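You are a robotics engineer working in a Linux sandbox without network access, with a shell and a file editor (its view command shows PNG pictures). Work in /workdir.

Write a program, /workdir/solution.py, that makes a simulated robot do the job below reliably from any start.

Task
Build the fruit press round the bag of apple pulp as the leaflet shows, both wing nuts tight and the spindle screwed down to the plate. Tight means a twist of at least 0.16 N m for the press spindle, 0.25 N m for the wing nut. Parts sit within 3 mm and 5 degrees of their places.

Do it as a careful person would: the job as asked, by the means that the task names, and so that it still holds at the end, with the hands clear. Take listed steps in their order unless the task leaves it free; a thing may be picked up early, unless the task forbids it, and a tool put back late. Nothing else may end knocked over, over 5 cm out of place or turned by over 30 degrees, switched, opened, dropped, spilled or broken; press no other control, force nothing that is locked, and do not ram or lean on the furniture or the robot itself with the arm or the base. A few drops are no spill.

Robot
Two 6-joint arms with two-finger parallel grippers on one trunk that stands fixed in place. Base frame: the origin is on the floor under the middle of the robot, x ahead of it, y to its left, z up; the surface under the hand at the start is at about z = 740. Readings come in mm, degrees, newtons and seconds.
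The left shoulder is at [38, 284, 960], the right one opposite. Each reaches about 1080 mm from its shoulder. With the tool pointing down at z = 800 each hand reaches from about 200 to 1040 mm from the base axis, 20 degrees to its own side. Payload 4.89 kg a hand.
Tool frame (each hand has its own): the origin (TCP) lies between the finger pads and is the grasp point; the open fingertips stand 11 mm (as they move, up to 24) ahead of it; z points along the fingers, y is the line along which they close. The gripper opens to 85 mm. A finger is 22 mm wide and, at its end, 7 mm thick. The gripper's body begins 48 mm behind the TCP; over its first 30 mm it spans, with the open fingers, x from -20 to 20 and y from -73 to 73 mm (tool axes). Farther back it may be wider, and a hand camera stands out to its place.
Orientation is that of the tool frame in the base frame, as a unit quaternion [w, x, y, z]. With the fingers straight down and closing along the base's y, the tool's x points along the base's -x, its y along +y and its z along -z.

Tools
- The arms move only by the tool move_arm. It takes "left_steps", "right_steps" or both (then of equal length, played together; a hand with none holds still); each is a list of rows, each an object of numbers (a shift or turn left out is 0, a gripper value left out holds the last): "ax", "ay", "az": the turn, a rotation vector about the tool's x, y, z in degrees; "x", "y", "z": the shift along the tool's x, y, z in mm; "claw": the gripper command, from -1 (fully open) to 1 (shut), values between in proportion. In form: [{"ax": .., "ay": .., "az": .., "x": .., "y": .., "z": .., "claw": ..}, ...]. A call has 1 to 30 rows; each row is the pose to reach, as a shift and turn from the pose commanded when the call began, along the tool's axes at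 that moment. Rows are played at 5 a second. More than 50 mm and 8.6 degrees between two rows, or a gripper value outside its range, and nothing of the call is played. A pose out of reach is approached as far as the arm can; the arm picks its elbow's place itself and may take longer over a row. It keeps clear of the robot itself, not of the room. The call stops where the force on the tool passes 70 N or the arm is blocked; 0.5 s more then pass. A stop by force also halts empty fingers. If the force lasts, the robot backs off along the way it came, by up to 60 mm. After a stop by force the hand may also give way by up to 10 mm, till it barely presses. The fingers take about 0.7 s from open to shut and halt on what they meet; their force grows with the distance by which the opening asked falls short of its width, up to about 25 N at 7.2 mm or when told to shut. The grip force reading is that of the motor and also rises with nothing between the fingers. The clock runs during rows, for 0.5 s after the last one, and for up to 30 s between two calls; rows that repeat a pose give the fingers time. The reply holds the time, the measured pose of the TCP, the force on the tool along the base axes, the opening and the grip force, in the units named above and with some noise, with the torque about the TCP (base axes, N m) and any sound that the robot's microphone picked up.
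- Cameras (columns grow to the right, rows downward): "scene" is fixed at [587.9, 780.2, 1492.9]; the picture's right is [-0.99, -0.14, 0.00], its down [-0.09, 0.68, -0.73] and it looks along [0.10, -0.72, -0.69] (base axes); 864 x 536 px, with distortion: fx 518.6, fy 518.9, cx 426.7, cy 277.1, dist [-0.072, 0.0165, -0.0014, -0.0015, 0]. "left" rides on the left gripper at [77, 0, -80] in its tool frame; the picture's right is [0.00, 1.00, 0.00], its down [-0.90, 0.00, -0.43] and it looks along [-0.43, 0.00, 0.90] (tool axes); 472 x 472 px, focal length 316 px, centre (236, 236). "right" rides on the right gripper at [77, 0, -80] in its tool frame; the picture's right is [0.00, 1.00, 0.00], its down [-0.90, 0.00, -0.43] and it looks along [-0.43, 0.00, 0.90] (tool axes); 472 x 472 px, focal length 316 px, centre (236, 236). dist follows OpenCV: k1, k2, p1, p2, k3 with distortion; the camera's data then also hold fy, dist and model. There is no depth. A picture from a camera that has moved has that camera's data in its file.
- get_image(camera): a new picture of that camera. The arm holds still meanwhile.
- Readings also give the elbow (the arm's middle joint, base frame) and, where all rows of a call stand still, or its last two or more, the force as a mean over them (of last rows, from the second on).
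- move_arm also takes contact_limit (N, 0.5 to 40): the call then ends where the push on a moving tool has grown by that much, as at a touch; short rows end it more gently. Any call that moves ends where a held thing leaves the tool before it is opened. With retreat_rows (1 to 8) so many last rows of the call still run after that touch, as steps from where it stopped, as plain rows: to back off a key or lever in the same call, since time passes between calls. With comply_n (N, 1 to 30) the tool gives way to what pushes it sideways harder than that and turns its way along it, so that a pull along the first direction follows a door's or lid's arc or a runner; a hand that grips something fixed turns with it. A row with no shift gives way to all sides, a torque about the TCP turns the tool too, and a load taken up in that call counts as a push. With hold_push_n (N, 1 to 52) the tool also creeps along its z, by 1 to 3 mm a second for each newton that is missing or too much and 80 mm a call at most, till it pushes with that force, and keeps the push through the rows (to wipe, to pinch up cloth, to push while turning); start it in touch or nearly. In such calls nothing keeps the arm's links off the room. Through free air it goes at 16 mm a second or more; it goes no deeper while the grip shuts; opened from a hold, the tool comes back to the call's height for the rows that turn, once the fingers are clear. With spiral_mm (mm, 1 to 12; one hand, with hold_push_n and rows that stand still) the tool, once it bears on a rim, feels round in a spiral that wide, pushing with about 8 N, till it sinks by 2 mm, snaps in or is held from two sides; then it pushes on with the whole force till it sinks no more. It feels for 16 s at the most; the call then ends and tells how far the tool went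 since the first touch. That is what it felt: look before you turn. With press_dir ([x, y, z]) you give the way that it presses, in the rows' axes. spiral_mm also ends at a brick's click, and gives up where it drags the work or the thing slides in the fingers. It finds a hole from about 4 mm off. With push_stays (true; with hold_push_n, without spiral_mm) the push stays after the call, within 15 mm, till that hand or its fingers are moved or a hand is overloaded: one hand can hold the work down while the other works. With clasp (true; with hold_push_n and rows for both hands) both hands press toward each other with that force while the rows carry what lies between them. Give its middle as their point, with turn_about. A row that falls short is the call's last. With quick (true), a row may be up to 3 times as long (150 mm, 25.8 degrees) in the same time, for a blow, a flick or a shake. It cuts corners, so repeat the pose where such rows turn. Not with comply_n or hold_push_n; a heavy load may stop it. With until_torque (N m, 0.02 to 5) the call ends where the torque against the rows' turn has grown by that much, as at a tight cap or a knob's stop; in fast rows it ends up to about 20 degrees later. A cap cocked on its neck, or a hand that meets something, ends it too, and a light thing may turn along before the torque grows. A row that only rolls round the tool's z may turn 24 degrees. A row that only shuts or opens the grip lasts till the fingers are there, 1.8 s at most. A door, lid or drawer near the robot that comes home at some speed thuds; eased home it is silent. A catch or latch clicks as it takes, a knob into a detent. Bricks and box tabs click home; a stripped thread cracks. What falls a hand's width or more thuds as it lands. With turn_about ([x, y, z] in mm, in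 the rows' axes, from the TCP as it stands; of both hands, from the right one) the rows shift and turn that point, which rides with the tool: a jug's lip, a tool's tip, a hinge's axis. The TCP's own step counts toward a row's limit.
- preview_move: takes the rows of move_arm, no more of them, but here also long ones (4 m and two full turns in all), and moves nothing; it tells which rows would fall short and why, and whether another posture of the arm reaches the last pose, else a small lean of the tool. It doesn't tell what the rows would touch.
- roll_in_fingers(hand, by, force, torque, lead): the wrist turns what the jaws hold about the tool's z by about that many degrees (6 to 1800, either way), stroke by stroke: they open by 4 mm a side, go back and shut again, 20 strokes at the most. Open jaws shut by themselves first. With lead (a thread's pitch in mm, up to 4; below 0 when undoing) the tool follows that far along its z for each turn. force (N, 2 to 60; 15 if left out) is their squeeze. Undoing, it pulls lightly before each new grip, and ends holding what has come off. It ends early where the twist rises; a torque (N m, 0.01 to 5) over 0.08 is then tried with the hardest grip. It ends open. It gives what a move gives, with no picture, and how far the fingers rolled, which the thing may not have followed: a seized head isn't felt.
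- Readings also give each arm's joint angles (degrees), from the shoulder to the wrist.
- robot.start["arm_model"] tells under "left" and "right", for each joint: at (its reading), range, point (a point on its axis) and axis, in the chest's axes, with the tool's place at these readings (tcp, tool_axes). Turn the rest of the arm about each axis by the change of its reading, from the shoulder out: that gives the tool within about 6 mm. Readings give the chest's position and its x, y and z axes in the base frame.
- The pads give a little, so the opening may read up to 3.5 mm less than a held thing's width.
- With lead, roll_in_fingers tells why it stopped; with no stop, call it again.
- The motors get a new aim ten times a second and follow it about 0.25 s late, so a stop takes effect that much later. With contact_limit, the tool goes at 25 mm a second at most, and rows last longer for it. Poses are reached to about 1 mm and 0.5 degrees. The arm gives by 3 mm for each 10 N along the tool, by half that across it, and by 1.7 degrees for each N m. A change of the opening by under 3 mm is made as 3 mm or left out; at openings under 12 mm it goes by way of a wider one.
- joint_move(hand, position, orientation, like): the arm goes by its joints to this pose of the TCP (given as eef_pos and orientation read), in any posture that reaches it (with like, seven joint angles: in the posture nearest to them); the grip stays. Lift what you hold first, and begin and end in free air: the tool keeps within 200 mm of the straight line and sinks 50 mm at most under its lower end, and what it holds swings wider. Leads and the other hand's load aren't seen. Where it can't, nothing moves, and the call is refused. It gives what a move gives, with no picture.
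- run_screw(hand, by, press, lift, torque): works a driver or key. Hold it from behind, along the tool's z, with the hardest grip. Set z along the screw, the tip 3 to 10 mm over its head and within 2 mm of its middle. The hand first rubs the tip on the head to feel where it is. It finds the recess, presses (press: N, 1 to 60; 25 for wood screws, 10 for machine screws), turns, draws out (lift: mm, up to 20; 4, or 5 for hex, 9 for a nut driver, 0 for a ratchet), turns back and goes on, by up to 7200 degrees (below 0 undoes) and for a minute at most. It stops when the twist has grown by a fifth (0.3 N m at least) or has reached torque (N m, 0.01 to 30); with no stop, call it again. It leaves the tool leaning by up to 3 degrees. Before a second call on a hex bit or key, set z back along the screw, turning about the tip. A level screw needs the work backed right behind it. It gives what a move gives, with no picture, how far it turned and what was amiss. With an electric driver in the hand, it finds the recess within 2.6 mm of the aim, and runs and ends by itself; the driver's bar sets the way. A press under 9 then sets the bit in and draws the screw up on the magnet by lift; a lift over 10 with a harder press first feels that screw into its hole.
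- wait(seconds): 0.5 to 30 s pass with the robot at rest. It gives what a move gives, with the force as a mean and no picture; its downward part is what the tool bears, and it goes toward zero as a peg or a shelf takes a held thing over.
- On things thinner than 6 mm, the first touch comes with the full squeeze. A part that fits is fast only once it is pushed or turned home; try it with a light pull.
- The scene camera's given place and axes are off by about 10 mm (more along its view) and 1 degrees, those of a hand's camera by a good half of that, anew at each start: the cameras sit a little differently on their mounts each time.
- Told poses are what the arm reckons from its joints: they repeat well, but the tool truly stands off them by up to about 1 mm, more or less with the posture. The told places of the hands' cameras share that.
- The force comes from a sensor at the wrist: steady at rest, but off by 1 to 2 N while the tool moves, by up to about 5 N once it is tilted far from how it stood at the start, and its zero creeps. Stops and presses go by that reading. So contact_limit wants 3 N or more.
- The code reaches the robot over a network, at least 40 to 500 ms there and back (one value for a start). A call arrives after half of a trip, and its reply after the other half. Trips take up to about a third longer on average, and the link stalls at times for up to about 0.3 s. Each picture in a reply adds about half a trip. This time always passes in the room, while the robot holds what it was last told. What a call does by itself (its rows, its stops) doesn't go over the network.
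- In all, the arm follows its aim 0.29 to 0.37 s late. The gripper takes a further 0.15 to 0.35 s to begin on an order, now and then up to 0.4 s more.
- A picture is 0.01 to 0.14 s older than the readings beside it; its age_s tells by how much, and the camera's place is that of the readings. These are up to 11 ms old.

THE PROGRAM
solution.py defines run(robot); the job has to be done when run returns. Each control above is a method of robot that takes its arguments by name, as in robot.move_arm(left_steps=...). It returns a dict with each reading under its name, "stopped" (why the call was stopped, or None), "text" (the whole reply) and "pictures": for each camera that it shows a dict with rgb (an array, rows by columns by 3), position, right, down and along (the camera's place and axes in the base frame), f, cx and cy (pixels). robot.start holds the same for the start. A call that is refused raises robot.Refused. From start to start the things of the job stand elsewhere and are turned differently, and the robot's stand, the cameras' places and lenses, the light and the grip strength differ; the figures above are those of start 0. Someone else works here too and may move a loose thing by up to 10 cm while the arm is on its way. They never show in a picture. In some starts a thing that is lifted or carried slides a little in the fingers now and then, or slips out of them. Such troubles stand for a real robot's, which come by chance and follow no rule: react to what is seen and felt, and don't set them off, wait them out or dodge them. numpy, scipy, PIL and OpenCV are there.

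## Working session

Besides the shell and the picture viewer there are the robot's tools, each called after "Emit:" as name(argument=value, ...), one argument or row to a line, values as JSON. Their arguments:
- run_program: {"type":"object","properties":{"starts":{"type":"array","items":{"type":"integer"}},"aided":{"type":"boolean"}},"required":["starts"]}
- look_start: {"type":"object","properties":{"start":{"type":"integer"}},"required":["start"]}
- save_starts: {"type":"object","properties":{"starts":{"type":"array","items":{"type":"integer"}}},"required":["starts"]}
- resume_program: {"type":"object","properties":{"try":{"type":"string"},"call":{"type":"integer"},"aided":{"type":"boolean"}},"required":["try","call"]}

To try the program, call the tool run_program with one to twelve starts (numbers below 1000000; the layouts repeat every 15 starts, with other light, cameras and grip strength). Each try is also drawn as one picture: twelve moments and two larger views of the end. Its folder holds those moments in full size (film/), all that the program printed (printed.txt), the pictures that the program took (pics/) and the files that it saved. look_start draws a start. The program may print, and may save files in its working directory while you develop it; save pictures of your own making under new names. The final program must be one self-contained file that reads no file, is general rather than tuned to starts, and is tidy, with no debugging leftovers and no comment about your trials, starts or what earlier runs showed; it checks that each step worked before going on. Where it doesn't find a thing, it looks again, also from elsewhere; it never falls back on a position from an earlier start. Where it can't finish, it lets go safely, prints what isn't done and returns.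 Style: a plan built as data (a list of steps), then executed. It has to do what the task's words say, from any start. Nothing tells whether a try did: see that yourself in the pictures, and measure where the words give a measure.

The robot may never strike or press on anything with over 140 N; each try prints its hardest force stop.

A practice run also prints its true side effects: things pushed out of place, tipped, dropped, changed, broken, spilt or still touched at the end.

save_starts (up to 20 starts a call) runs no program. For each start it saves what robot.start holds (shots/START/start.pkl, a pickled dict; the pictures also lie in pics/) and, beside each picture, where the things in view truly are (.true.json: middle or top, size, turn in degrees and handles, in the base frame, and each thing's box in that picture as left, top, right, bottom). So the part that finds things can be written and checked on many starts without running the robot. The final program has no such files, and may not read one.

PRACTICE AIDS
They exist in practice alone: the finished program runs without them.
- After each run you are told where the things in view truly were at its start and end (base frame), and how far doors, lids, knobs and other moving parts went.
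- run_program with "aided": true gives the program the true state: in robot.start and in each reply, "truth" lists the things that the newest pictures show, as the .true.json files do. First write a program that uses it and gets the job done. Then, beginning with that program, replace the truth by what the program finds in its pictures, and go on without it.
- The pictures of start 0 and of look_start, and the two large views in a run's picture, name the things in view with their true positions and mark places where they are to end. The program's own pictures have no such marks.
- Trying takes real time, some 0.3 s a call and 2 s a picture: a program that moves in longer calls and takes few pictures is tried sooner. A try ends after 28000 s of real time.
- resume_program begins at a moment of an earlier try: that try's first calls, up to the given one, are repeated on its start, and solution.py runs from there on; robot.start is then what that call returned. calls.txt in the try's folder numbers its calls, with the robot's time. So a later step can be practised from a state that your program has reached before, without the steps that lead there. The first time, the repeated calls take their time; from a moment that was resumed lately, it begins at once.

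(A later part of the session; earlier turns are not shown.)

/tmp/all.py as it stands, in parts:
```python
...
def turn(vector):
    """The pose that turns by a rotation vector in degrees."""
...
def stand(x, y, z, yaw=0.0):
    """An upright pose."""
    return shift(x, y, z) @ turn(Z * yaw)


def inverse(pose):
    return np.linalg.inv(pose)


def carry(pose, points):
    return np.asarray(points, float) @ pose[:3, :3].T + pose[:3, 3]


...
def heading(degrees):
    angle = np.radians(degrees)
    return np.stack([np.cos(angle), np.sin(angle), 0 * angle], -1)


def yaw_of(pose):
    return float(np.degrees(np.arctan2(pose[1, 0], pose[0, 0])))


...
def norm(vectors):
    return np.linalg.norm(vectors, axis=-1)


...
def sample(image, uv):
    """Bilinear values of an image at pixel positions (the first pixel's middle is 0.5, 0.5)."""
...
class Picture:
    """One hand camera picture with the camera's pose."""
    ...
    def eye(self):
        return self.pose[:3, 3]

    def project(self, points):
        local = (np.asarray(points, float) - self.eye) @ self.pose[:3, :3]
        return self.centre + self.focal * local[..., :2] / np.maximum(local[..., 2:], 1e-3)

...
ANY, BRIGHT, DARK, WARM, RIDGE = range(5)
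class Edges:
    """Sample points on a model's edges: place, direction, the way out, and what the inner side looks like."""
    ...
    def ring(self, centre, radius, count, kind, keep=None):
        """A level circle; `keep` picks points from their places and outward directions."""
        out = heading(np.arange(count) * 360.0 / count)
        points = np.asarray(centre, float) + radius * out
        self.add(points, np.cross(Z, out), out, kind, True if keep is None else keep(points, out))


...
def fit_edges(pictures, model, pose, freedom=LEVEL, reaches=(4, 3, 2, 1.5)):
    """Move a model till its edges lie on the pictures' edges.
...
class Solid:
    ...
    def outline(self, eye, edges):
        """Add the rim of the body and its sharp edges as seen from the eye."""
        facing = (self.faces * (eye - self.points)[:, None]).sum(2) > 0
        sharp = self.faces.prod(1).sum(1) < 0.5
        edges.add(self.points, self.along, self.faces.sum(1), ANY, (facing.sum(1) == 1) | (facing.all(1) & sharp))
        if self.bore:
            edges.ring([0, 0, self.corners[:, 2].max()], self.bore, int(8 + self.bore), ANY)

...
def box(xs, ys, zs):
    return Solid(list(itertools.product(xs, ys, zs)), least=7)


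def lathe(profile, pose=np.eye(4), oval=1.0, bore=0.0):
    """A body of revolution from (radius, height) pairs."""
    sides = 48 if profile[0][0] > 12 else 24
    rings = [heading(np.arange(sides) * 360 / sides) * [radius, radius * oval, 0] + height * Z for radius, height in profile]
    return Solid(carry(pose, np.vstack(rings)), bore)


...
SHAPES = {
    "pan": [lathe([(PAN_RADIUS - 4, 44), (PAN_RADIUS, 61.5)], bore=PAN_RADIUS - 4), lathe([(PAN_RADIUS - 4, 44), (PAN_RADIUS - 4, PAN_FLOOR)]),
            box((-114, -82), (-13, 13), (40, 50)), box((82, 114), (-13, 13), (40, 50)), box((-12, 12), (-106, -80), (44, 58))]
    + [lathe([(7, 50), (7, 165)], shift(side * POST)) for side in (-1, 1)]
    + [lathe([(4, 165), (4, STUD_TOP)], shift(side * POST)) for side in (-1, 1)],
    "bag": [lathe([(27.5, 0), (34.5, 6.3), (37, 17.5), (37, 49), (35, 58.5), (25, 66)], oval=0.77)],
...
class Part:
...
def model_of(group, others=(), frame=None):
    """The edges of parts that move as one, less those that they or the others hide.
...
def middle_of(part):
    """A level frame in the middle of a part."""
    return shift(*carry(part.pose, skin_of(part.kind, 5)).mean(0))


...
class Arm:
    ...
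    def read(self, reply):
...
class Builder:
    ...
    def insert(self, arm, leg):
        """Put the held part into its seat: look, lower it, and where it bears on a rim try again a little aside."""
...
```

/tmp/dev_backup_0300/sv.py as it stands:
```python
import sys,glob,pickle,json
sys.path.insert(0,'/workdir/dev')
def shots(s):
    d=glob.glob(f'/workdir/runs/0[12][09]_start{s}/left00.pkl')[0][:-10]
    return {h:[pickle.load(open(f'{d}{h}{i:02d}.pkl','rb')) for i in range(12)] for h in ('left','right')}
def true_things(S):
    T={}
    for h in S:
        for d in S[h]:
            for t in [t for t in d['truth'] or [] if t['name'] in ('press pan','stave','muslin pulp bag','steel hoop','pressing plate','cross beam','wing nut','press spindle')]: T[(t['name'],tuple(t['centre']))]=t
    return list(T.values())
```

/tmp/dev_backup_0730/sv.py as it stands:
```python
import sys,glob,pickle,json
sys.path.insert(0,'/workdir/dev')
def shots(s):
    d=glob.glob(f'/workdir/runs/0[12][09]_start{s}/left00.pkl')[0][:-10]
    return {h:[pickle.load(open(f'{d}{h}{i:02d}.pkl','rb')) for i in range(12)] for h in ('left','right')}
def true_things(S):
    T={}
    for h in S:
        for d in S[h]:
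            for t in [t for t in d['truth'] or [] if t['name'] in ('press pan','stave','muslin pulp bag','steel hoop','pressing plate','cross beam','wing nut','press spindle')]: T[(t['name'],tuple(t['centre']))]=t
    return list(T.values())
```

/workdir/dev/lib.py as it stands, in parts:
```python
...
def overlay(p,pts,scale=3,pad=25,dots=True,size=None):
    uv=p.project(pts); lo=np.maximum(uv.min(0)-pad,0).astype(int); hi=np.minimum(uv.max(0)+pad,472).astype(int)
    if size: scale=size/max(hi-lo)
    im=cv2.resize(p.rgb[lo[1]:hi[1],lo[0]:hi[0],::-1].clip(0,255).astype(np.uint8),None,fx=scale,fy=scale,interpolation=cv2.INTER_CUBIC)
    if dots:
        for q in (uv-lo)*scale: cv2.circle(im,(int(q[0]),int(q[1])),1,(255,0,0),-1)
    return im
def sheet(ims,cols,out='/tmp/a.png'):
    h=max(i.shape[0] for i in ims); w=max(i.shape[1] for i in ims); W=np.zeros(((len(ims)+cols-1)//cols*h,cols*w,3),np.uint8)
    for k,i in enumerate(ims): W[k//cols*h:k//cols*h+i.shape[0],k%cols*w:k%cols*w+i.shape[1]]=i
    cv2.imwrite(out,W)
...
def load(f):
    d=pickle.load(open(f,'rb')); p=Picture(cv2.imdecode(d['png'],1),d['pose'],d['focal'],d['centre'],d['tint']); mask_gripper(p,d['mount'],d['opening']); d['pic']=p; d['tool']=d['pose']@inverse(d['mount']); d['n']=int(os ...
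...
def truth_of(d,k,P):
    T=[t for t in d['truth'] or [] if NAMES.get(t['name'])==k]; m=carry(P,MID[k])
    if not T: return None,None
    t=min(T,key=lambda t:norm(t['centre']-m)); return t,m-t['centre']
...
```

View /tmp/a.png

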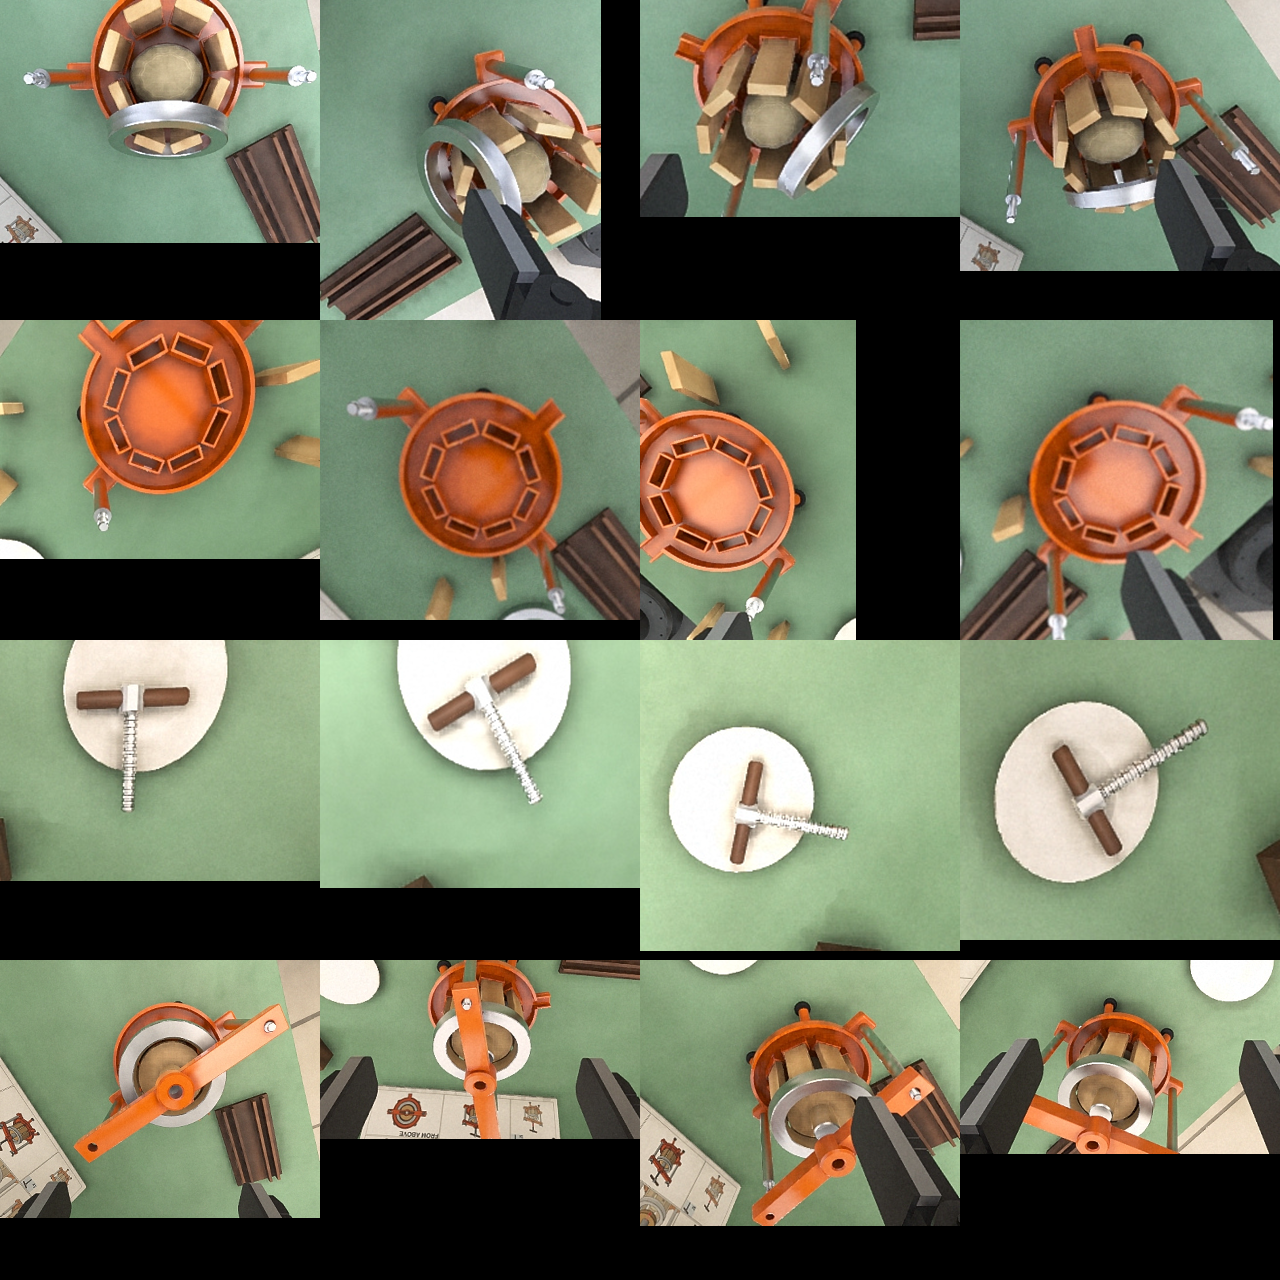

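```bash
cd /workdir/dev; export OMP_NUM_THREADS=1; cat > /tmp/k7.py <<'E'
import sys; sys.path.insert(0,'/workdir/dev')
from lib import *
for run in sorted(glob.glob('/workdir/runs/030_start*'))+sorted(glob.glob('/workdir/runs/027_start*')):
    R=collections.defaultdict(list)
    for f in sorted(glob.glob(run+'/looks/*.pkl')):
        if 'survey' in f: continue
        d=pickle.load(open(f,'rb')); tag=f.split('_')[-1][:-4]; k,P=d['parts'][d['group'][0]]; P=d['change']@P
        if d['share']<0.5: continue
        t,e=truth_of(d,k,P)
        if t is None or norm(e)>6: continue
        tool=d['pose']@inverse(d['mount'])
        if k in('stave','pan'): R[d['hand'],tag,k].append(np.r_[e@tool[:3,:3],e,norm(tool[:3,3]-P[:3,3])])
    print(run[14:],' | '.join(f"{k[0][0]} {k[1]} n{len(v)} T{np.mean(v,0)[:3].round(1)} sd{np.std(v,0)[:2].round(1)} W{np.mean(v,0)[3:6].round(1)} sd{np.std(v,0)[3:5].round(1)}" for k,v in sorted(R.items()) if len(v)>6 and k[1]!='part'))
E
python /tmp/k7.py
```

```text
030_start100 
030_start101 l hand n16 T[-0.9 -0.   0.5] sd[0.3 0.9] W[ 1.2 -0.2 -0.5] sd[0.3 0.4] | l press n26 T[-1.4 -0.4  0.2] sd[0.7 1.1] W[ 1.9 -0.2 -0.2] sd[0.3 0.5]
030_start102 l hand n16 T[0.7 0.3 1.6] sd[0.4 0.5] W[-0.7  0.5 -1.6] sd[0.3 0.3] | l press n30 T[0.1 0.1 0.8] sd[0.5 0.5] W[-0.4  0.4 -0.8] sd[0.3 0.3]
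030_start103 
030_start104 l hand n16 T[ 0.3 -0.2  0.2] sd[0.6 0.4] W[-0.3 -0.3 -0.2] sd[0.4 0.6] | l press n29 T[-0.8 -0.2  0.3] sd[0.4 0.3] W[ 0.6 -0.1 -0.3] sd[0.6 0.5]
030_start105 l hand n16 T[ 0.1  0.6 -0.1] sd[0.8 0.5] W[0.3 0.9 0.1] sd[0.4 0.3] | l press n26 T[-1.4  0.2  0.1] sd[0.8 0.7] W[ 1.2  0.4 -0.1] sd[0.8 0.9] | r press n8 T[-0.5 -0.3  0.2] sd[0.6 0.5] W[ 0.3 -0.1 -0.3] sd[0.7 0.6]
030_start106 l hand n17 T[ 0.1 -0.3  0.1] sd[0.5 0.3] W[ 0.  -0.3 -0.1] sd[0.4 0.5] | l press n26 T[-0.6  0.1  0.4] sd[0.3 0.3] W[ 0.   0.  -0.4] sd[0.4 0.6]
030_start107 l hand n17 T[-0.6  0.2  0.6] sd[0.5 0.6] W[ 0.6 -0.3 -0.6] sd[0.4 0.6] | l press n21 T[-1.2  0.2  0.4] sd[0.4 0.6] W[ 1.2 -0.3 -0.4] sd[0.5 0.6]
030_start108 l hand n16 T[ 0.1 -0.1  0.7] sd[0.8 0.6] W[-0.8 -0.1 -0.8] sd[0.3 0.4] | l press n27 T[-0.2  0.1  0.4] sd[0.5 0.7] W[-0.6  0.1 -0.4] sd[0.4 0.6]
030_start109 l hand n19 T[-0.1  0.2  0.6] sd[0.5 0.3] W[ 0.1  0.4 -0.7] sd[0.4 0.4] | l press n20 T[-0.6  0.3  0.8] sd[0.4 0.3] W[ 0.3  0.3 -0.8] sd[0.3 0.7]
030_start110 l hand n15 T[ 2.  -0.5  2.5] sd[1.  0.5] W[-1.  -0.9 -2.5] sd[0.9 1.6] | l press n21 T[ 0.5 -0.3  0.7] sd[0.6 0.9] W[-0.3 -0.7 -0.7] sd[0.4 1. ] | r press n7 T[-0.4  0.3 -0.5] sd[0.2 0.2] W[0.2 0.4 0.6] sd[0.3 0.2]
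030_start114 l hand n17 T[ 0.7 -0.1 -0.7] sd[0.9 0.5] W[-0.8 -0.6  0.7] sd[0.6 0.4] | l press n34 T[-0.8 -0.5 -0.1] sd[1.  0.6] W[-0.1 -1.2  0.1] sd[0.6 0.7]
027_start28 l hand n13 T[0.1 0.1 0.5] sd[0.7 0.6] W[ 0.1  0.7 -0.5] sd[0.5 0.4] | l press n13 T[-0.8  0.2  0.4] sd[0.4 0.4] W[ 0.6  0.3 -0.5] sd[0.5 0.6] | r press n7 T[ 0.3 -0.8 -0.2] sd[0.5 0.2] W[ 0.6 -0.8  0.2] sd[0.1 0.2]
027_start29 
027_start30 l hand n17 T[-0.5 -0.2 -0.7] sd[0.8 0.6] W[ 0.1 -0.9  0.8] sd[0.3 0.7] | l press n23 T[-0.8 -0.3 -0.2] sd[0.4 0.3] W[ 0.3 -0.5  0.2] sd[0.5 0.7] | r press n7 T[-0.8  0.2 -0.1] sd[0.5 0.8] W[-0.3  0.4  0.1] sd[1.  0.6]
027_start31 l hand n17 T[0.5 0.2 0.7] sd[1.  0.7] W[-0.8  0.7 -0.7] sd[0.4 0.5] | l press n31 T[-0.5  0.4  0.5] sd[0.8 0.8] W[-0.3  1.  -0.5] sd[0.4 0.6]
027_start32 
027_start33 l hand n16 T[ 0.  -0.1  1.1] sd[0.5 0.4] W[-0.1 -0.5 -1.1] sd[0.3 0.3] | l press n27 T[-0.5 -0.2  0.5] sd[0.3 0.4] W[ 0.5 -0.2 -0.5] sd[0.3 0.4]
027_start34 l hand n17 T[ 0.7 -0.6  0.3] sd[0.6 0.5] W[-0.6 -0.9 -0.3] sd[0.3 0.6] | l press n29 T[-0.6 -0.5  0.3] sd[0.9 0.6] W[-0.2 -1.  -0.3] sd[0.6 0.5]
027_start35 l hand n16 T[ 1.2 -0.5  0.6] sd[1.  1.1] W[-1.6 -0.9 -0.6] sd[0.5 0.2] | l press n24 T[ 0.3 -0.3  0.7] sd[1.3 1.4] W[-1.5 -0.9 -0.7] sd[0.6 0.6] | r press n10 T[-0.2 -0.3  0.2] sd[0.4 0.4] W[ 0.3 -0.3 -0.2] sd[0.4 0.4]
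027_start36 
027_start37 
027_start38 l hand n12 T[ 0.3 -0.1  0.3] sd[0.4 0.3] W[-0.5 -0.1 -0.3] sd[0.3 0.2] | l press n21 T[-0.6 -0.3  0.3] sd[0.5 0.5] W[-0.6 -0.4 -0.3] sd[0.5 0.4] | r hand n8 T[-0.1  0.2 -0.4] sd[0.5 0.4] W[-0.1  0.2  0.5] sd[0.5 0.3] | r press n13 T[-0.4  0.  -0.3] sd[0.8 0.6] W[-0.2  0.1  0.3] sd[0.5 0.8]
027_start39 l hand n18 T[ 0.2 -0.6  0.3] sd[0.5 0.5] W[-0.  -0.8 -0.3] sd[0.3 0.4] | l press n33 T[-0.8 -0.5  0.5] sd[1.  0.6] W[-0.  -1.1 -0.5] sd[0.6 0.9]
```

```bash
cd /workdir/dev; export OMP_NUM_THREADS=1; cat p3_parts.py | sed -n 1,110p; cat > /tmp/k8.py <<'E'
import sys; sys.path.insert(0,'/workdir/dev')
from lib import *
ims=[]
for f in ('132_part','133_hand'):
    d=load(f'/workdir/runs/030_start114/looks/{f}.pkl'); k,P=d['parts'][d['group'][0]]; p=Part(k,d['change']@P); m=model_of([p])
    ims.append(overlay(d['pic'],carry(p.pose,m(carry(inverse(p.pose),d['pic'].eye)).points),pad=14,size=1200))
sheet(ims,2)
E
python /tmp/k8.py
```

```text
# ---------------------------------------------------------------- shapes of the parts

class Solid:
    """A convex body given by its corners, with an optional bore along the z axis."""

    def __init__(self, corners, bore=0.0, step=3.0, least=1):
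        self.corners, self.bore = np.asarray(corners, float), bore
        hull = ConvexHull(self.corners)
        self.planes = np.unique(hull.equations.round(5), axis=0)
        self.triangles = self.corners[hull.simplices]
        points, along, faces = [], [], []
        for face, (triangle, neighbours) in enumerate(zip(hull.simplices, hull.neighbors)):
            for k, other in enumerate(neighbours):
                a, b = self.corners[np.delete(triangle, k)]
                if other > face and hull.equations[face, :3] @ hull.equations[other, :3] < 0.9999:
                    count = max(least, round(norm(b - a) / step))
                    points += [a + (b - a) * (i + 0.5) / count for i in range(count)]
                    along += [unit(b - a)] * count
                    faces += [hull.equations[[face, other], :3]] * count
        self.points, self.along, self.faces = np.array(points), np.array(along), np.array(faces)

    def outline(self, eye, edges):
        """Add the rim of the body and its sharp edges as seen from the eye."""
        facing = (self.faces * (eye - self.points)[:, None]).sum(2) > 0
        sharp = self.faces.prod(1).sum(1) < 0.5
        edges.add(self.points, self.along, self.faces.sum(1), ANY, (facing.sum(1) == 1) | (facing.all(1) & sharp))
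        if self.bore:
            edges.ring([0, 0, self.corners[:, 2].max()], self.bore, int(8 + self.bore), ANY)

    def hides(self, eye, points, slack=0.4):
        """Which of the points lie in or behind the body."""
        start = points @ self.planes[:, :3].T + self.planes[:, 3] + slack
        rate = (eye - points) @ self.planes[:, :3].T
        crossing = -start / np.where(abs(rate) < 1e-9, 1e-9, rate)
        enter, leave = np.where(rate < 0, crossing, 0).max(1).clip(0), np.where(rate >= 0, crossing, 1).min(1).clip(None, 1)
        hidden = enter < leave
        if self.bore:
            radii = [norm((points + (eye - points) * part[:, None])[:, :2]) for part in (enter, leave)]
            hidden &= np.maximum(*radii) > self.bore + slack
        return hidden

    def holds(self, points, slack=0.0):
        inside = (points @ self.planes[:, :3].T + self.planes[:, 3]).max(-1) <= slack
        return inside & (norm(points[..., :2]) >= self.bore - slack)

    def skin(self, step):
        """Points all over the surface, about a step apart."""
        points = []
        for a, b, c in self.triangles:
            count = int(max(norm(b - a), norm(c - a), norm(c - b)) / step * 1.5) + 1
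            i, j = np.triu_indices(count + 1)
            points.append(a + np.outer(i, b - a) / count + np.outer(j - i, c - a) / count)
        points = np.vstack(points)
        points = points[norm(points[:, :2]) >= self.bore]
        return points[np.unique(np.round(points / step * 1.4), axis=0, return_index=True)[1]]


def box(xs, ys, zs):
    return Solid(list(itertools.product(xs, ys, zs)), least=7)


def lathe(profile, pose=np.eye(4), oval=1.0, bore=0.0):
    """A body of revolution from (radius, height) pairs."""
    sides = 48 if profile[0][0] > 12 else 24
    rings = [heading(np.arange(sides) * 360 / sides) * [radius, radius * oval, 0] + height * Z for radius, height in profile]
    return Solid(carry(pose, np.vstack(rings)), bore)


def wing(side):
    return Solid([(side * x, y, z) for x, z in ((7, 2), (10.8, 5), (18.5, 12.2), (19.2, 16), (18.5, 20), (16, 19.7), (7, 11.5)) for y in (-1.9, 1.9)], step=2)


POST, STUD_TOP, BAG_CORD = 100.5, 189.0, 44.0
SHAPES = {
    "pan": [lathe([(PAN_RADIUS - 4, 44), (PAN_RADIUS, 61.5)], bore=PAN_RADIUS - 4), lathe([(PAN_RADIUS - 4, 44), (PAN_RADIUS - 4, PAN_FLOOR)]),
            box((-114, -82), (-13, 13), (40, 50)), box((82, 114), (-13, 13), (40, 50)), box((-12, 12), (-106, -80), (44, 58))]
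    + [lathe([(7, 50), (7, 165)], shift(side * POST)) for side in (-1, 1)]
    + [lathe([(4, 165), (4, STUD_TOP)], shift(side * POST)) for side in (-1, 1)],
    "bag": [lathe([(27.5, 0), (34.5, 6.3), (37, 17.5), (37, 49), (35, 58.5), (25, 66)], oval=0.77)],
    "stave": [box((-14.7, 14.7), (-4.85, 4.85), (0.3, 91.7))],
    "hoop": [lathe([(64.5, 0), (61.5, 16)], bore=45.5)],
    "plate": [lathe([(41, 0), (41, 13)]), lathe([(15, 13), (15, 41.5), (13.5, 43)])],
    "beam": [box((-115, 115), (-12, 12), (0, 15)), lathe([(18, 0), (18, 22)], bore=6.25)],
    "nut": [lathe([(8.8, 0), (7.65, 11.8)], bore=4.1), wing(-1), wing(1)],
    "spindle": [lathe([(5.7, 0), (5.7, 36)]), lathe([(5.7, 36), (5.7, 78.5)]), lathe([(9.9, 78.5), (9.9, 95.3), (8, 97.5)]),
                lathe([(3.9, -43.7), (5.6, -43), (6.3, -41.3), (6.3, 41.3), (5.6, 43), (3.9, 43.7)], shift(z=88) @ turn(Y * 90))],
}


def finger_tip(opening):
    """How far the fingertips stand ahead of the TCP."""
    return float(np.interp(opening, [0, 30, 60, 85], [24, 23.6, 18.8, 11]))


@functools.lru_cache(maxsize=None)
def finger_solids(opening):
    tip, face = finger_tip(opening), opening / 2
    solids = []
    for side in (-1, 1):
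        layers = [[(8, face, face + 7, tip), (11, face, face + 10, tip - 5), (11, face, face + 14, tip - 12), (11, face, face + 16, tip - 38)],
                  [(14, face + 6, face + 22, tip - 37), (20, face + 3, face + 33, tip - 46), (20, 8, 56 + 0.22 * opening, -58), (20, 8, 56 + 0.22 * opening, -90)]]
        for layer in layers:
            solids.append(Solid([(sign * x, side * y, z) for x, *ys, z in layer for y in ys for sign in (-1, 1)], step=99))
    return solids


HAND_SOLIDS = [box((-20, 20), (-40, 40), (-100, -48)), lathe([(42, -230), (42, -88)]),
               box((68, 102), (-17, 17), (-117, -79)), box((30, 90), (-12, 12), (-135, -100)), box((-55, -30), (-20, 20), (-119, -82))]
```

View /tmp/a.png

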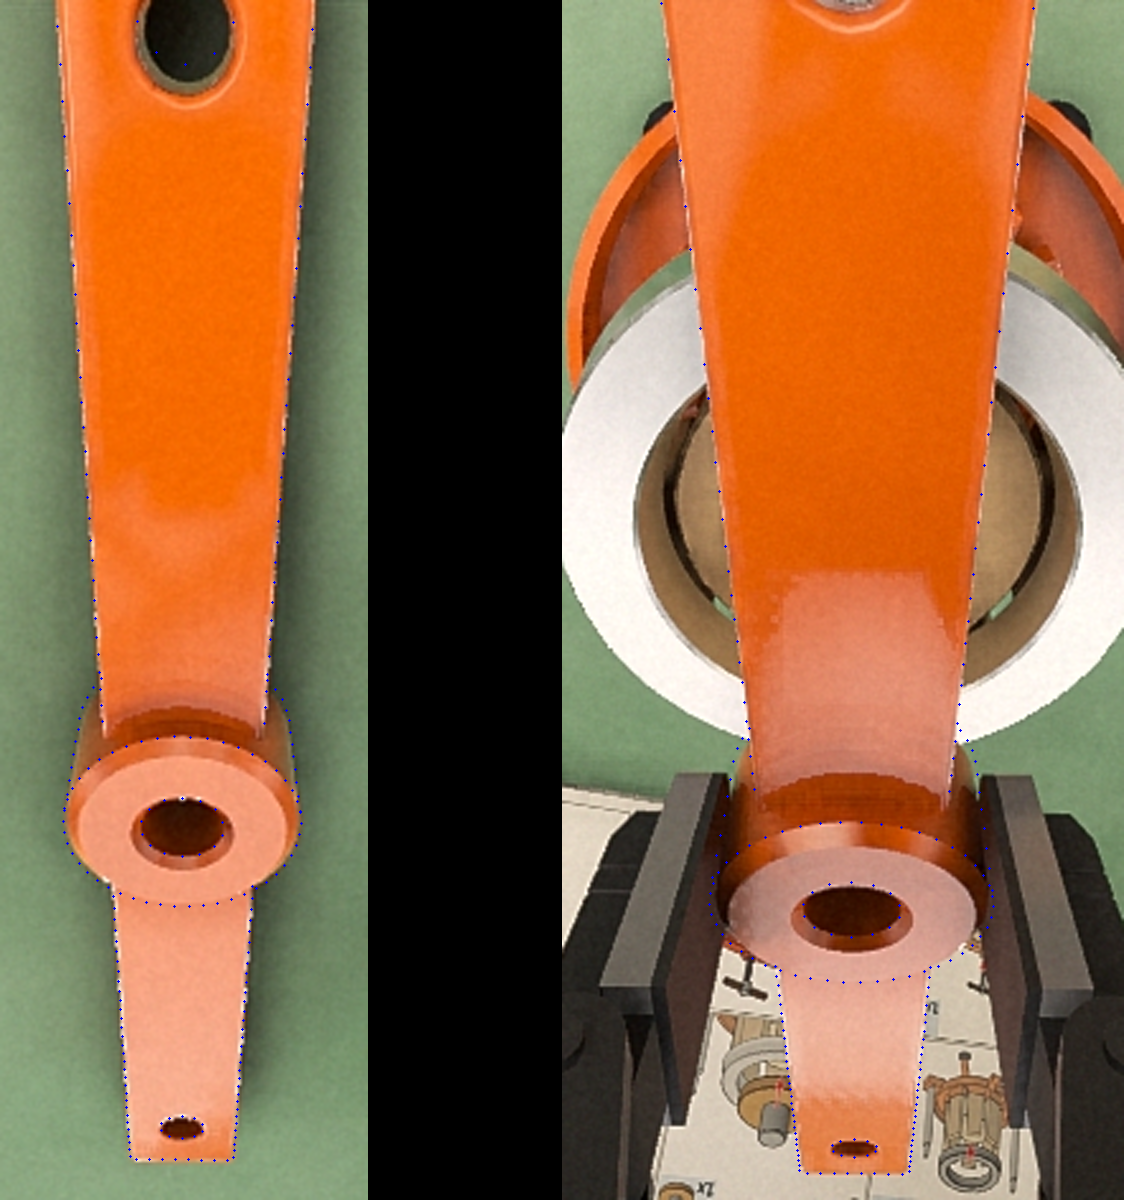

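```bash
cd /workdir/dev; export OMP_NUM_THREADS=1; cat > /tmp/k9.py <<'E'
import sys; sys.path.insert(0,'/workdir/dev')
import lib
from lib import *
L=[]
for run in sorted(glob.glob('/workdir/runs/030_start*'))+sorted(glob.glob('/workdir/runs/02[67]_start*')):
    W=collections.defaultdict(list); B=[]
    for f in sorted(glob.glob(run+'/looks/*.pkl')):
        if 'survey' in f or 'final' in f: continue
        d=pickle.load(open(f,'rb')); tag=f.split('_')[-1][:-4]; k,P=d['parts'][d['group'][0]]
        t,e=truth_of(d,k,d['change']@P)
        if t is None or norm(e)>6 or d['share']<.5: continue
        if k in('stave','nut','pan','hoop','plate'): W[d['hand']].append(e)
        if k=='beam' and t['tilt']<2: B.append((f,tag))
    for f,tag in B:
        d=load(f); d['tag']=tag; d['off']=np.median(W[d['hand']],0) if len(W[d['hand']])>3 else np.zeros(3); d['f']=f[14:]; d['pic'].rgb=np.uint8(d['pic'].rgb); d['pic'].grey=np.uint8(d['pic'].grey); d['pic'].clear=np.uint8(d['pic'].clear); L.append(d)
pickle.dump([{**d,'pic':d['pic'].__dict__} for d in L],open('/tmp/beams.pkl','wb')); print(len(L),collections.Counter(d['tag'] for d in L))
E
python /tmp/k9.py
cat > /tmp/k10.py <<'E'
import sys; sys.path.insert(0,'/workdir/dev')
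import lib
from lib import *
L=pickle.load(open('/tmp/beams.pkl','rb'))
def pic_of(d):
    q=d['pic']; p=Picture(q['rgb'],q['pose'],q['focal'],q['centre'],q['tint']); p.clear=np.float32(q['clear']); return p
# rings: offsets of picture edges from circles, at the true pose refined by the straight edges
def profile(d,P,c,z,rs,angs):
    p=pic_of(d); pts=carry(P,np.array(c)+np.array([[r*heading(a)+z*Z for a in angs] for r in rs])); return sample(p.rgb,p.project(pts))
ims=[]
for d in [d for d in L if d['tag']=='part'][:40:3]:
    k,P=d['parts'][d['group'][0]]; P=d['change']@P; p=pic_of(d); eye=carry(inverse(P),p.eye)
    if eye[0]<0: P=P@turn(Z*180); eye=carry(inverse(P),p.eye)
    row=[]
    for c,z in (((0,0),22),((100.5,0),15)):
        g=np.stack(np.meshgrid(np.arange(-21,21,.14)+c[0],np.arange(-21,21,.14)+c[1],[z]),-1)[:,:,0]
        im=np.uint8(sample(p.rgb,p.project(carry(P,g)))[...,::-1].clip(0,255)).copy()
        for r in ((6.25,8,15.5,18) if z==22 else (4.75,6.25)):
            for a in range(0,360,20): cv2.circle(im,(int(150+r/.14*np.cos(np.radians(a))),int(150+r/.14*np.sin(np.radians(a)))),1,(255,0,0),-1)
        cv2.putText(im,str(eye.round()),(2,12),0,.4,(0,0,0)); row.append(im)
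    ims+=row
sheet(ims[:16],4)
E
python /tmp/k10.py
```

```text
179 Counter({'press': 66, 'hand': 58, 'part': 55})
```

View /tmp/a.png

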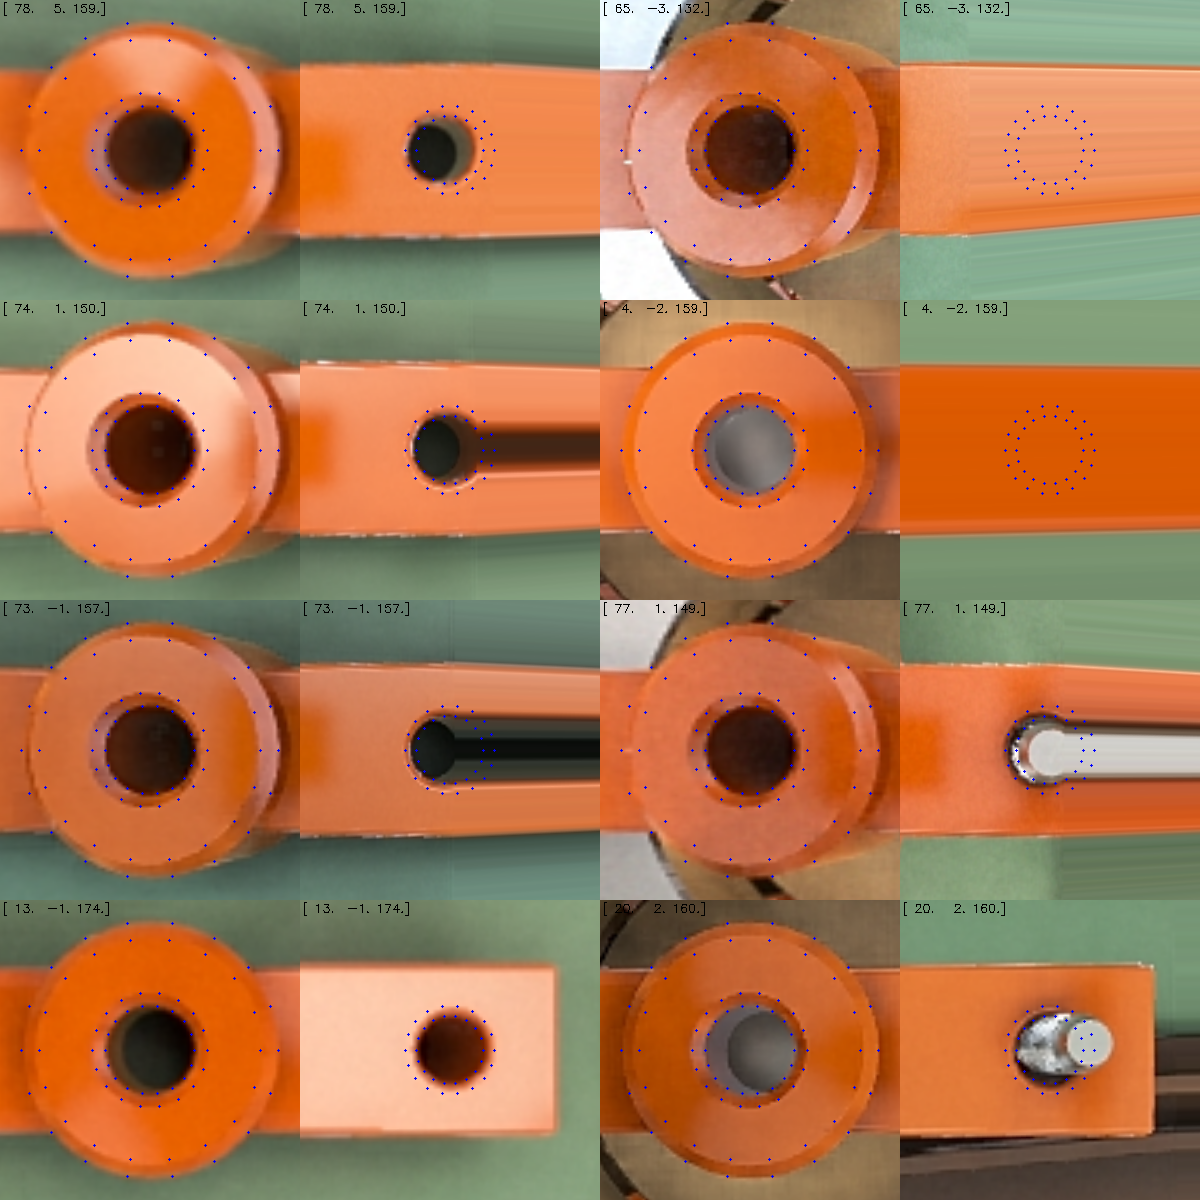

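```bash
cd /workdir/dev; export OMP_NUM_THREADS=1; cat > /tmp/k11.py <<'E'
import sys; sys.path.insert(0,'/workdir/dev')
import lib
from lib import *
cv2.setNumThreads(1)
L=pickle.load(open('/tmp/beams.pkl','rb'))
def pic_of(d):
    q=d['pic']; p=Picture(q['rgb'],q['pose'],q['focal'],q['centre'],q['tint']); p.clear=np.float32(q['clear']); return p
orig=lib.marks_of
def setshape(v):
    if v is None:
        lib.SHAPES['beam']=[box((-115, 115), (-12, 12), (0, 15)), lathe([(18, 0), (18, 22)], bore=6.25)]; lib.marks_of=orig; return
    lib.SHAPES['beam']=[box((-v['L'],v['L']),(-v['w'],v['w']),(0,v['h'])),lathe([(v['R'],0),(v['R'],v['zs']),(v['Rt'],v['zt'])],bore=v['ro'])]
    def marks(kind,eye):
        if kind!='beam': return orig(kind,eye)
        e=Edges()
        for s in lib.SHAPES['beam']: s.outline(eye,e)
        e.ring([0,0,v['zt']],v['Rt'],32,ANY); e.ring([0,0,v['zi']],v['ri'],14,ANY)
        for side in (-1,1): e.ring([side*v['X'],0,v['h']],v['re'],12,ANY)
        return e
    lib.marks_of=marks
def one(d,fz,free=None):
    parts=[Part(*q) for q in d['parts']]; p=parts[d['group'][0]]; p.pose=d['change']@p.pose; t,e=truth_of(d,'beam',p.pose)
    p.pose=stand(*(p.pose[:2,3]),p.pose[2,3]-e[2]+d['off'][2],yaw_of(p.pose)); f=middle_of(p)
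    pose,share=fit_edges([d['p']],lib.model_of([p],parts if d['tag']!='hand' else (),f),f,free or (3,3,fz,0,0,2),(4,3,2,1.5))
    P=pose@inverse(f)@p.pose; e=truth_of(d,'beam',P)[1]-d['off']; s=np.sign(carry(inverse(P),d['p'].eye)[0])
    return share,e@P[:3,:3]*[s,s,1]
V0=dict(L=115,w=12,h=15,R=18,zs=20,Rt=16.2,zt=22,ro=8,ri=6.25,zi=20.3,X=100.5,re=5.1)
if __name__=='__main__':
    S=[d for d in L if d['tag']!='press'][int(sys.argv[1])::4]
    for d in S: d['p']=pic_of(d)
    def score(v): setshape(v); return np.mean([one(d,0)[0] for d in S])
    v=dict(V0); best=score(v); print('old',score(None),'new',best,flush=True)
    for step in (.4,.2):
        for k in v:
            for sg in (1,-1):
                moved=False
                while True:
                    w={**v,k:v[k]+sg*step}; s=score(w)
                    if s>best+.001: v,best,moved=w,s,True
                    else: break
                if moved: break
        print({k:round(x,2) for k,x in v.items()},best,flush=True)
E
(timeout 560 python /tmp/k11.py 0 > /tmp/s1.txt & timeout 560 python /tmp/k11.py 1 > /tmp/s2.txt; wait); cat /tmp/s1.txt /tmp/s2.txt
```

```text
old 0.8016160563665296 new 0.8122544873584364
{'L': 115.4, 'w': 12, 'h': 15, 'R': 18, 'zs': 20, 'Rt': 16.2, 'zt': 22.4, 'ro': 8, 'ri': 6.25, 'zi': 20.3, 'X': 100.9, 're': 5.1} 0.82723530000292
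{'L': 115.4, 'w': 12, 'h': 15.2, 'R': 18, 'zs': 20, 'Rt': 16.2, 'zt': 22.4, 'ro': 8, 'ri': 6.45, 'zi': 20.5, 'X': 100.9, 're': 4.9} 0.8423969389207859
old 0.7893743982903112 new 0.80495890967529
{'L': 115.4, 'w': 12, 'h': 15, 'R': 18, 'zs': 20, 'Rt': 16.2, 'zt': 22, 'ro': 8, 'ri': 6.25, 'zi': 20.3, 'X': 100.9, 're': 5.1} 0.813497757263547
{'L': 115.4, 'w': 12, 'h': 15, 'R': 18, 'zs': 20, 'Rt': 16.0, 'zt': 22.4, 'ro': 7.8, 'ri': 6.45, 'zi': 20.5, 'X': 100.9, 're': 5.1} 0.8509015444570586
```

```bash
cd /workdir/dev; export OMP_NUM_THREADS=1; cat > /tmp/k12.py <<'E'
exec(open('/tmp/k11.py').read().split("if __name__")[0])
V1=dict(L=115.3,w=12,h=15.1,R=18,zs=20,Rt=16.1,zt=22.3,ro=7.9,ri=6.4,zi=20.5,X=100.8,re=5.0)
V2=dict(L=115,w=12,h=15,R=18,zs=20,Rt=16,zt=22,ro=8,ri=6.4,zi=20.4,X=100.5,re=5.0)
for tag in sys.argv[1:]:
  S=[d for d in L if d['tag']==tag]
  for d in S: d['p']=pic_of(d)
  for name,v in (('old',None),('V1',V1),('V2',V2)):
    setshape(v)
    for free in ((3,3,0,0,0,2),(3,3,.7,0,0,2),(3,3,3,0,0,2),(3,3,.7,.3,.3,2)):
        R=[one(d,0,free) for d in S]; E=np.array([r[1] for r in R])
        print(tag,name,free,'share %.2f'%np.mean([r[0] for r in R]),'mean',E.mean(0),'sd',E.std(0),'max',abs(E).max(0),flush=True)
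  for d in S: del d['p']
E
(python /tmp/k12.py part press > /tmp/s1.txt & python /tmp/k12.py hand > /tmp/s2.txt; wait); cat /tmp/s1.txt /tmp/s2.txt
```

```text
part old (3, 3, 0, 0, 0, 2) share 0.85 mean [ 0.66 -0.08  0.  ] sd [0.53 0.4  0.  ] max [2.07 1.47 0.  ]
part old (3, 3, 0.7, 0, 0, 2) share 0.86 mean [ 0.64 -0.08 -0.07] sd [0.56 0.41 0.34] max [2.22 1.47 0.73]
part old (3, 3, 3, 0, 0, 2) share 0.86 mean [ 0.62 -0.08 -0.13] sd [0.62 0.41 0.62] max [2.32 1.48 1.43]
part old (3, 3, 0.7, 0.3, 0.3, 2) share 0.88 mean [ 0.61 -0.07 -0.02] sd [0.56 0.41 0.37] max [2.17 1.48 1.07]
part V1 (3, 3, 0, 0, 0, 2) share 0.89 mean [-0.26 -0.08  0.  ] sd [0.44 0.41 0.  ] max [1.74 1.49 0.  ]
part V1 (3, 3, 0.7, 0, 0, 2) share 0.90 mean [-0.16 -0.08  0.13] sd [0.42 0.41 0.36] max [2.   1.51 1.08]
part V1 (3, 3, 3, 0, 0, 2) share 0.90 mean [-0.14 -0.08  0.15] sd [0.43 0.41 0.47] max [2.05 1.51 1.28]
part V1 (3, 3, 0.7, 0.3, 0.3, 2) share 0.90 mean [-0.17 -0.08  0.13] sd [0.42 0.41 0.32] max [1.98 1.5  1.11]
part V2 (3, 3, 0, 0, 0, 2) share 0.88 mean [-0.31 -0.08  0.  ] sd [0.46 0.41 0.  ] max [1.78 1.5  0.  ]
part V2 (3, 3, 0.7, 0, 0, 2) share 0.90 mean [-0.13 -0.08  0.31] sd [0.4  0.41 0.33] max [1.86 1.5  1.19]
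part V2 (3, 3, 3, 0, 0, 2) share 0.90 mean [-0.07 -0.08  0.39] sd [0.41 0.41 0.42] max [1.87 1.5  1.55]
part V2 (3, 3, 0.7, 0.3, 0.3, 2) share 0.90 mean [-0.14 -0.08  0.3 ] sd [0.4  0.41 0.31] max [1.86 1.5  1.18]
press old (3, 3, 0, 0, 0, 2) share 0.81 mean [ 0.21 -0.01 -0.  ] sd [0.74 0.55 0.  ] max [3.47 2.05 0.  ]
press old (3, 3, 0.7, 0, 0, 2) share 0.82 mean [ 0.26  0.04 -0.09] sd [0.94 0.53 0.33] max [5.22 1.92 0.88]
press old (3, 3, 3, 0, 0, 2) share 0.83 mean [ 0.29  0.04 -0.2 ] sd [0.98 0.59 0.98] max [5.39 2.54 3.92]
press old (3, 3, 0.7, 0.3, 0.3, 2) share 0.83 mean [ 0.26  0.03 -0.09] sd [0.94 0.52 0.32] max [5.15 1.8  0.84]
press V1 (3, 3, 0, 0, 0, 2) share 0.80 mean [-0.11 -0.   -0.  ] sd [0.91 0.55 0.  ] max [5.74 2.25 0.  ]
press V1 (3, 3, 0.7, 0, 0, 2) share 0.80 mean [-0.11  0.01 -0.22] sd [0.94 0.59 0.29] max [6.04 2.24 0.89]
press V1 (3, 3, 3, 0, 0, 2) share 0.80 mean [-0.11  0.   -0.52] sd [0.96 0.66 0.74] max [6.27 2.51 3.9 ]
press V1 (3, 3, 0.7, 0.3, 0.3, 2) share 0.80 mean [-0.09  0.02 -0.2 ] sd [0.94 0.57 0.29] max [6.03 2.25 0.88]
press V2 (3, 3, 0, 0, 0, 2) share 0.79 mean [ 0.01 -0.02 -0.  ] sd [1.02 0.57 0.  ] max [5.56 2.28 0.  ]
press V2 (3, 3, 0.7, 0, 0, 2) share 0.79 mean [ 0.05  0.02 -0.04] sd [1.19 0.57 0.26] max [6.55 2.29 0.89]
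press V2 (3, 3, 3, 0, 0, 2) share 0.79 mean [ 0.09  0.02 -0.08] sd [1.23 0.62 0.76] max [6.84 2.37 3.47]
press V2 (3, 3, 0.7, 0.3, 0.3, 2) share 0.79 mean [ 0.05  0.02 -0.04] sd [1.19 0.56 0.26] max [6.5  2.3  0.95]
hand old (3, 3, 0, 0, 0, 2) share 0.72 mean [0.96 0.   0.  ] sd [0.69 0.5  0.  ] max [2.87 1.01 0.  ]
hand old (3, 3, 0.7, 0, 0, 2) share 0.76 mean [ 0.66  0.01 -0.55] sd [0.73 0.51 0.48] max [2.34 1.08 1.95]
hand old (3, 3, 3, 0, 0, 2) share 0.77 mean [ 0.49  0.01 -0.83] sd [0.81 0.51 0.73] max [2.45 1.07 2.51]
hand old (3, 3, 0.7, 0.3, 0.3, 2) share 0.77 mean [ 0.7   0.01 -0.53] sd [0.75 0.51 0.48] max [2.82 1.09 1.86]
hand V1 (3, 3, 0, 0, 0, 2) share 0.78 mean [ 0.14 -0.01  0.  ] sd [1.32 0.49 0.  ] max [4.5  0.99 0.  ]
hand V1 (3, 3, 0.7, 0, 0, 2) share 0.81 mean [-0.1  -0.01 -0.26] sd [1.43 0.5  0.42] max [4.5  1.03 1.3 ]
hand V1 (3, 3, 3, 0, 0, 2) share 0.81 mean [-0.16 -0.01 -0.33] sd [1.48 0.5  0.54] max [4.63 1.03 1.89]
hand V1 (3, 3, 0.7, 0.3, 0.3, 2) share 0.81 mean [-0.1  -0.01 -0.28] sd [1.43 0.5  0.4 ] max [4.99 1.03 1.2 ]
hand V2 (3, 3, 0, 0, 0, 2) share 0.76 mean [ 0.25 -0.01  0.  ] sd [1.53 0.5  0.  ] max [5.14 0.98 0.  ]
hand V2 (3, 3, 0.7, 0, 0, 2) share 0.78 mean [ 0.15 -0.01 -0.09] sd [1.57 0.5  0.39] max [4.64 1.04 1.34]
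hand V2 (3, 3, 3, 0, 0, 2) share 0.78 mean [ 0.15 -0.01 -0.08] sd [1.6  0.5  0.49] max [4.58 1.04 1.46]
hand V2 (3, 3, 0.7, 0.3, 0.3, 2) share 0.79 mean [ 0.16 -0.01 -0.08] sd [1.58 0.5  0.37] max [4.61 1.04 1.01]
```

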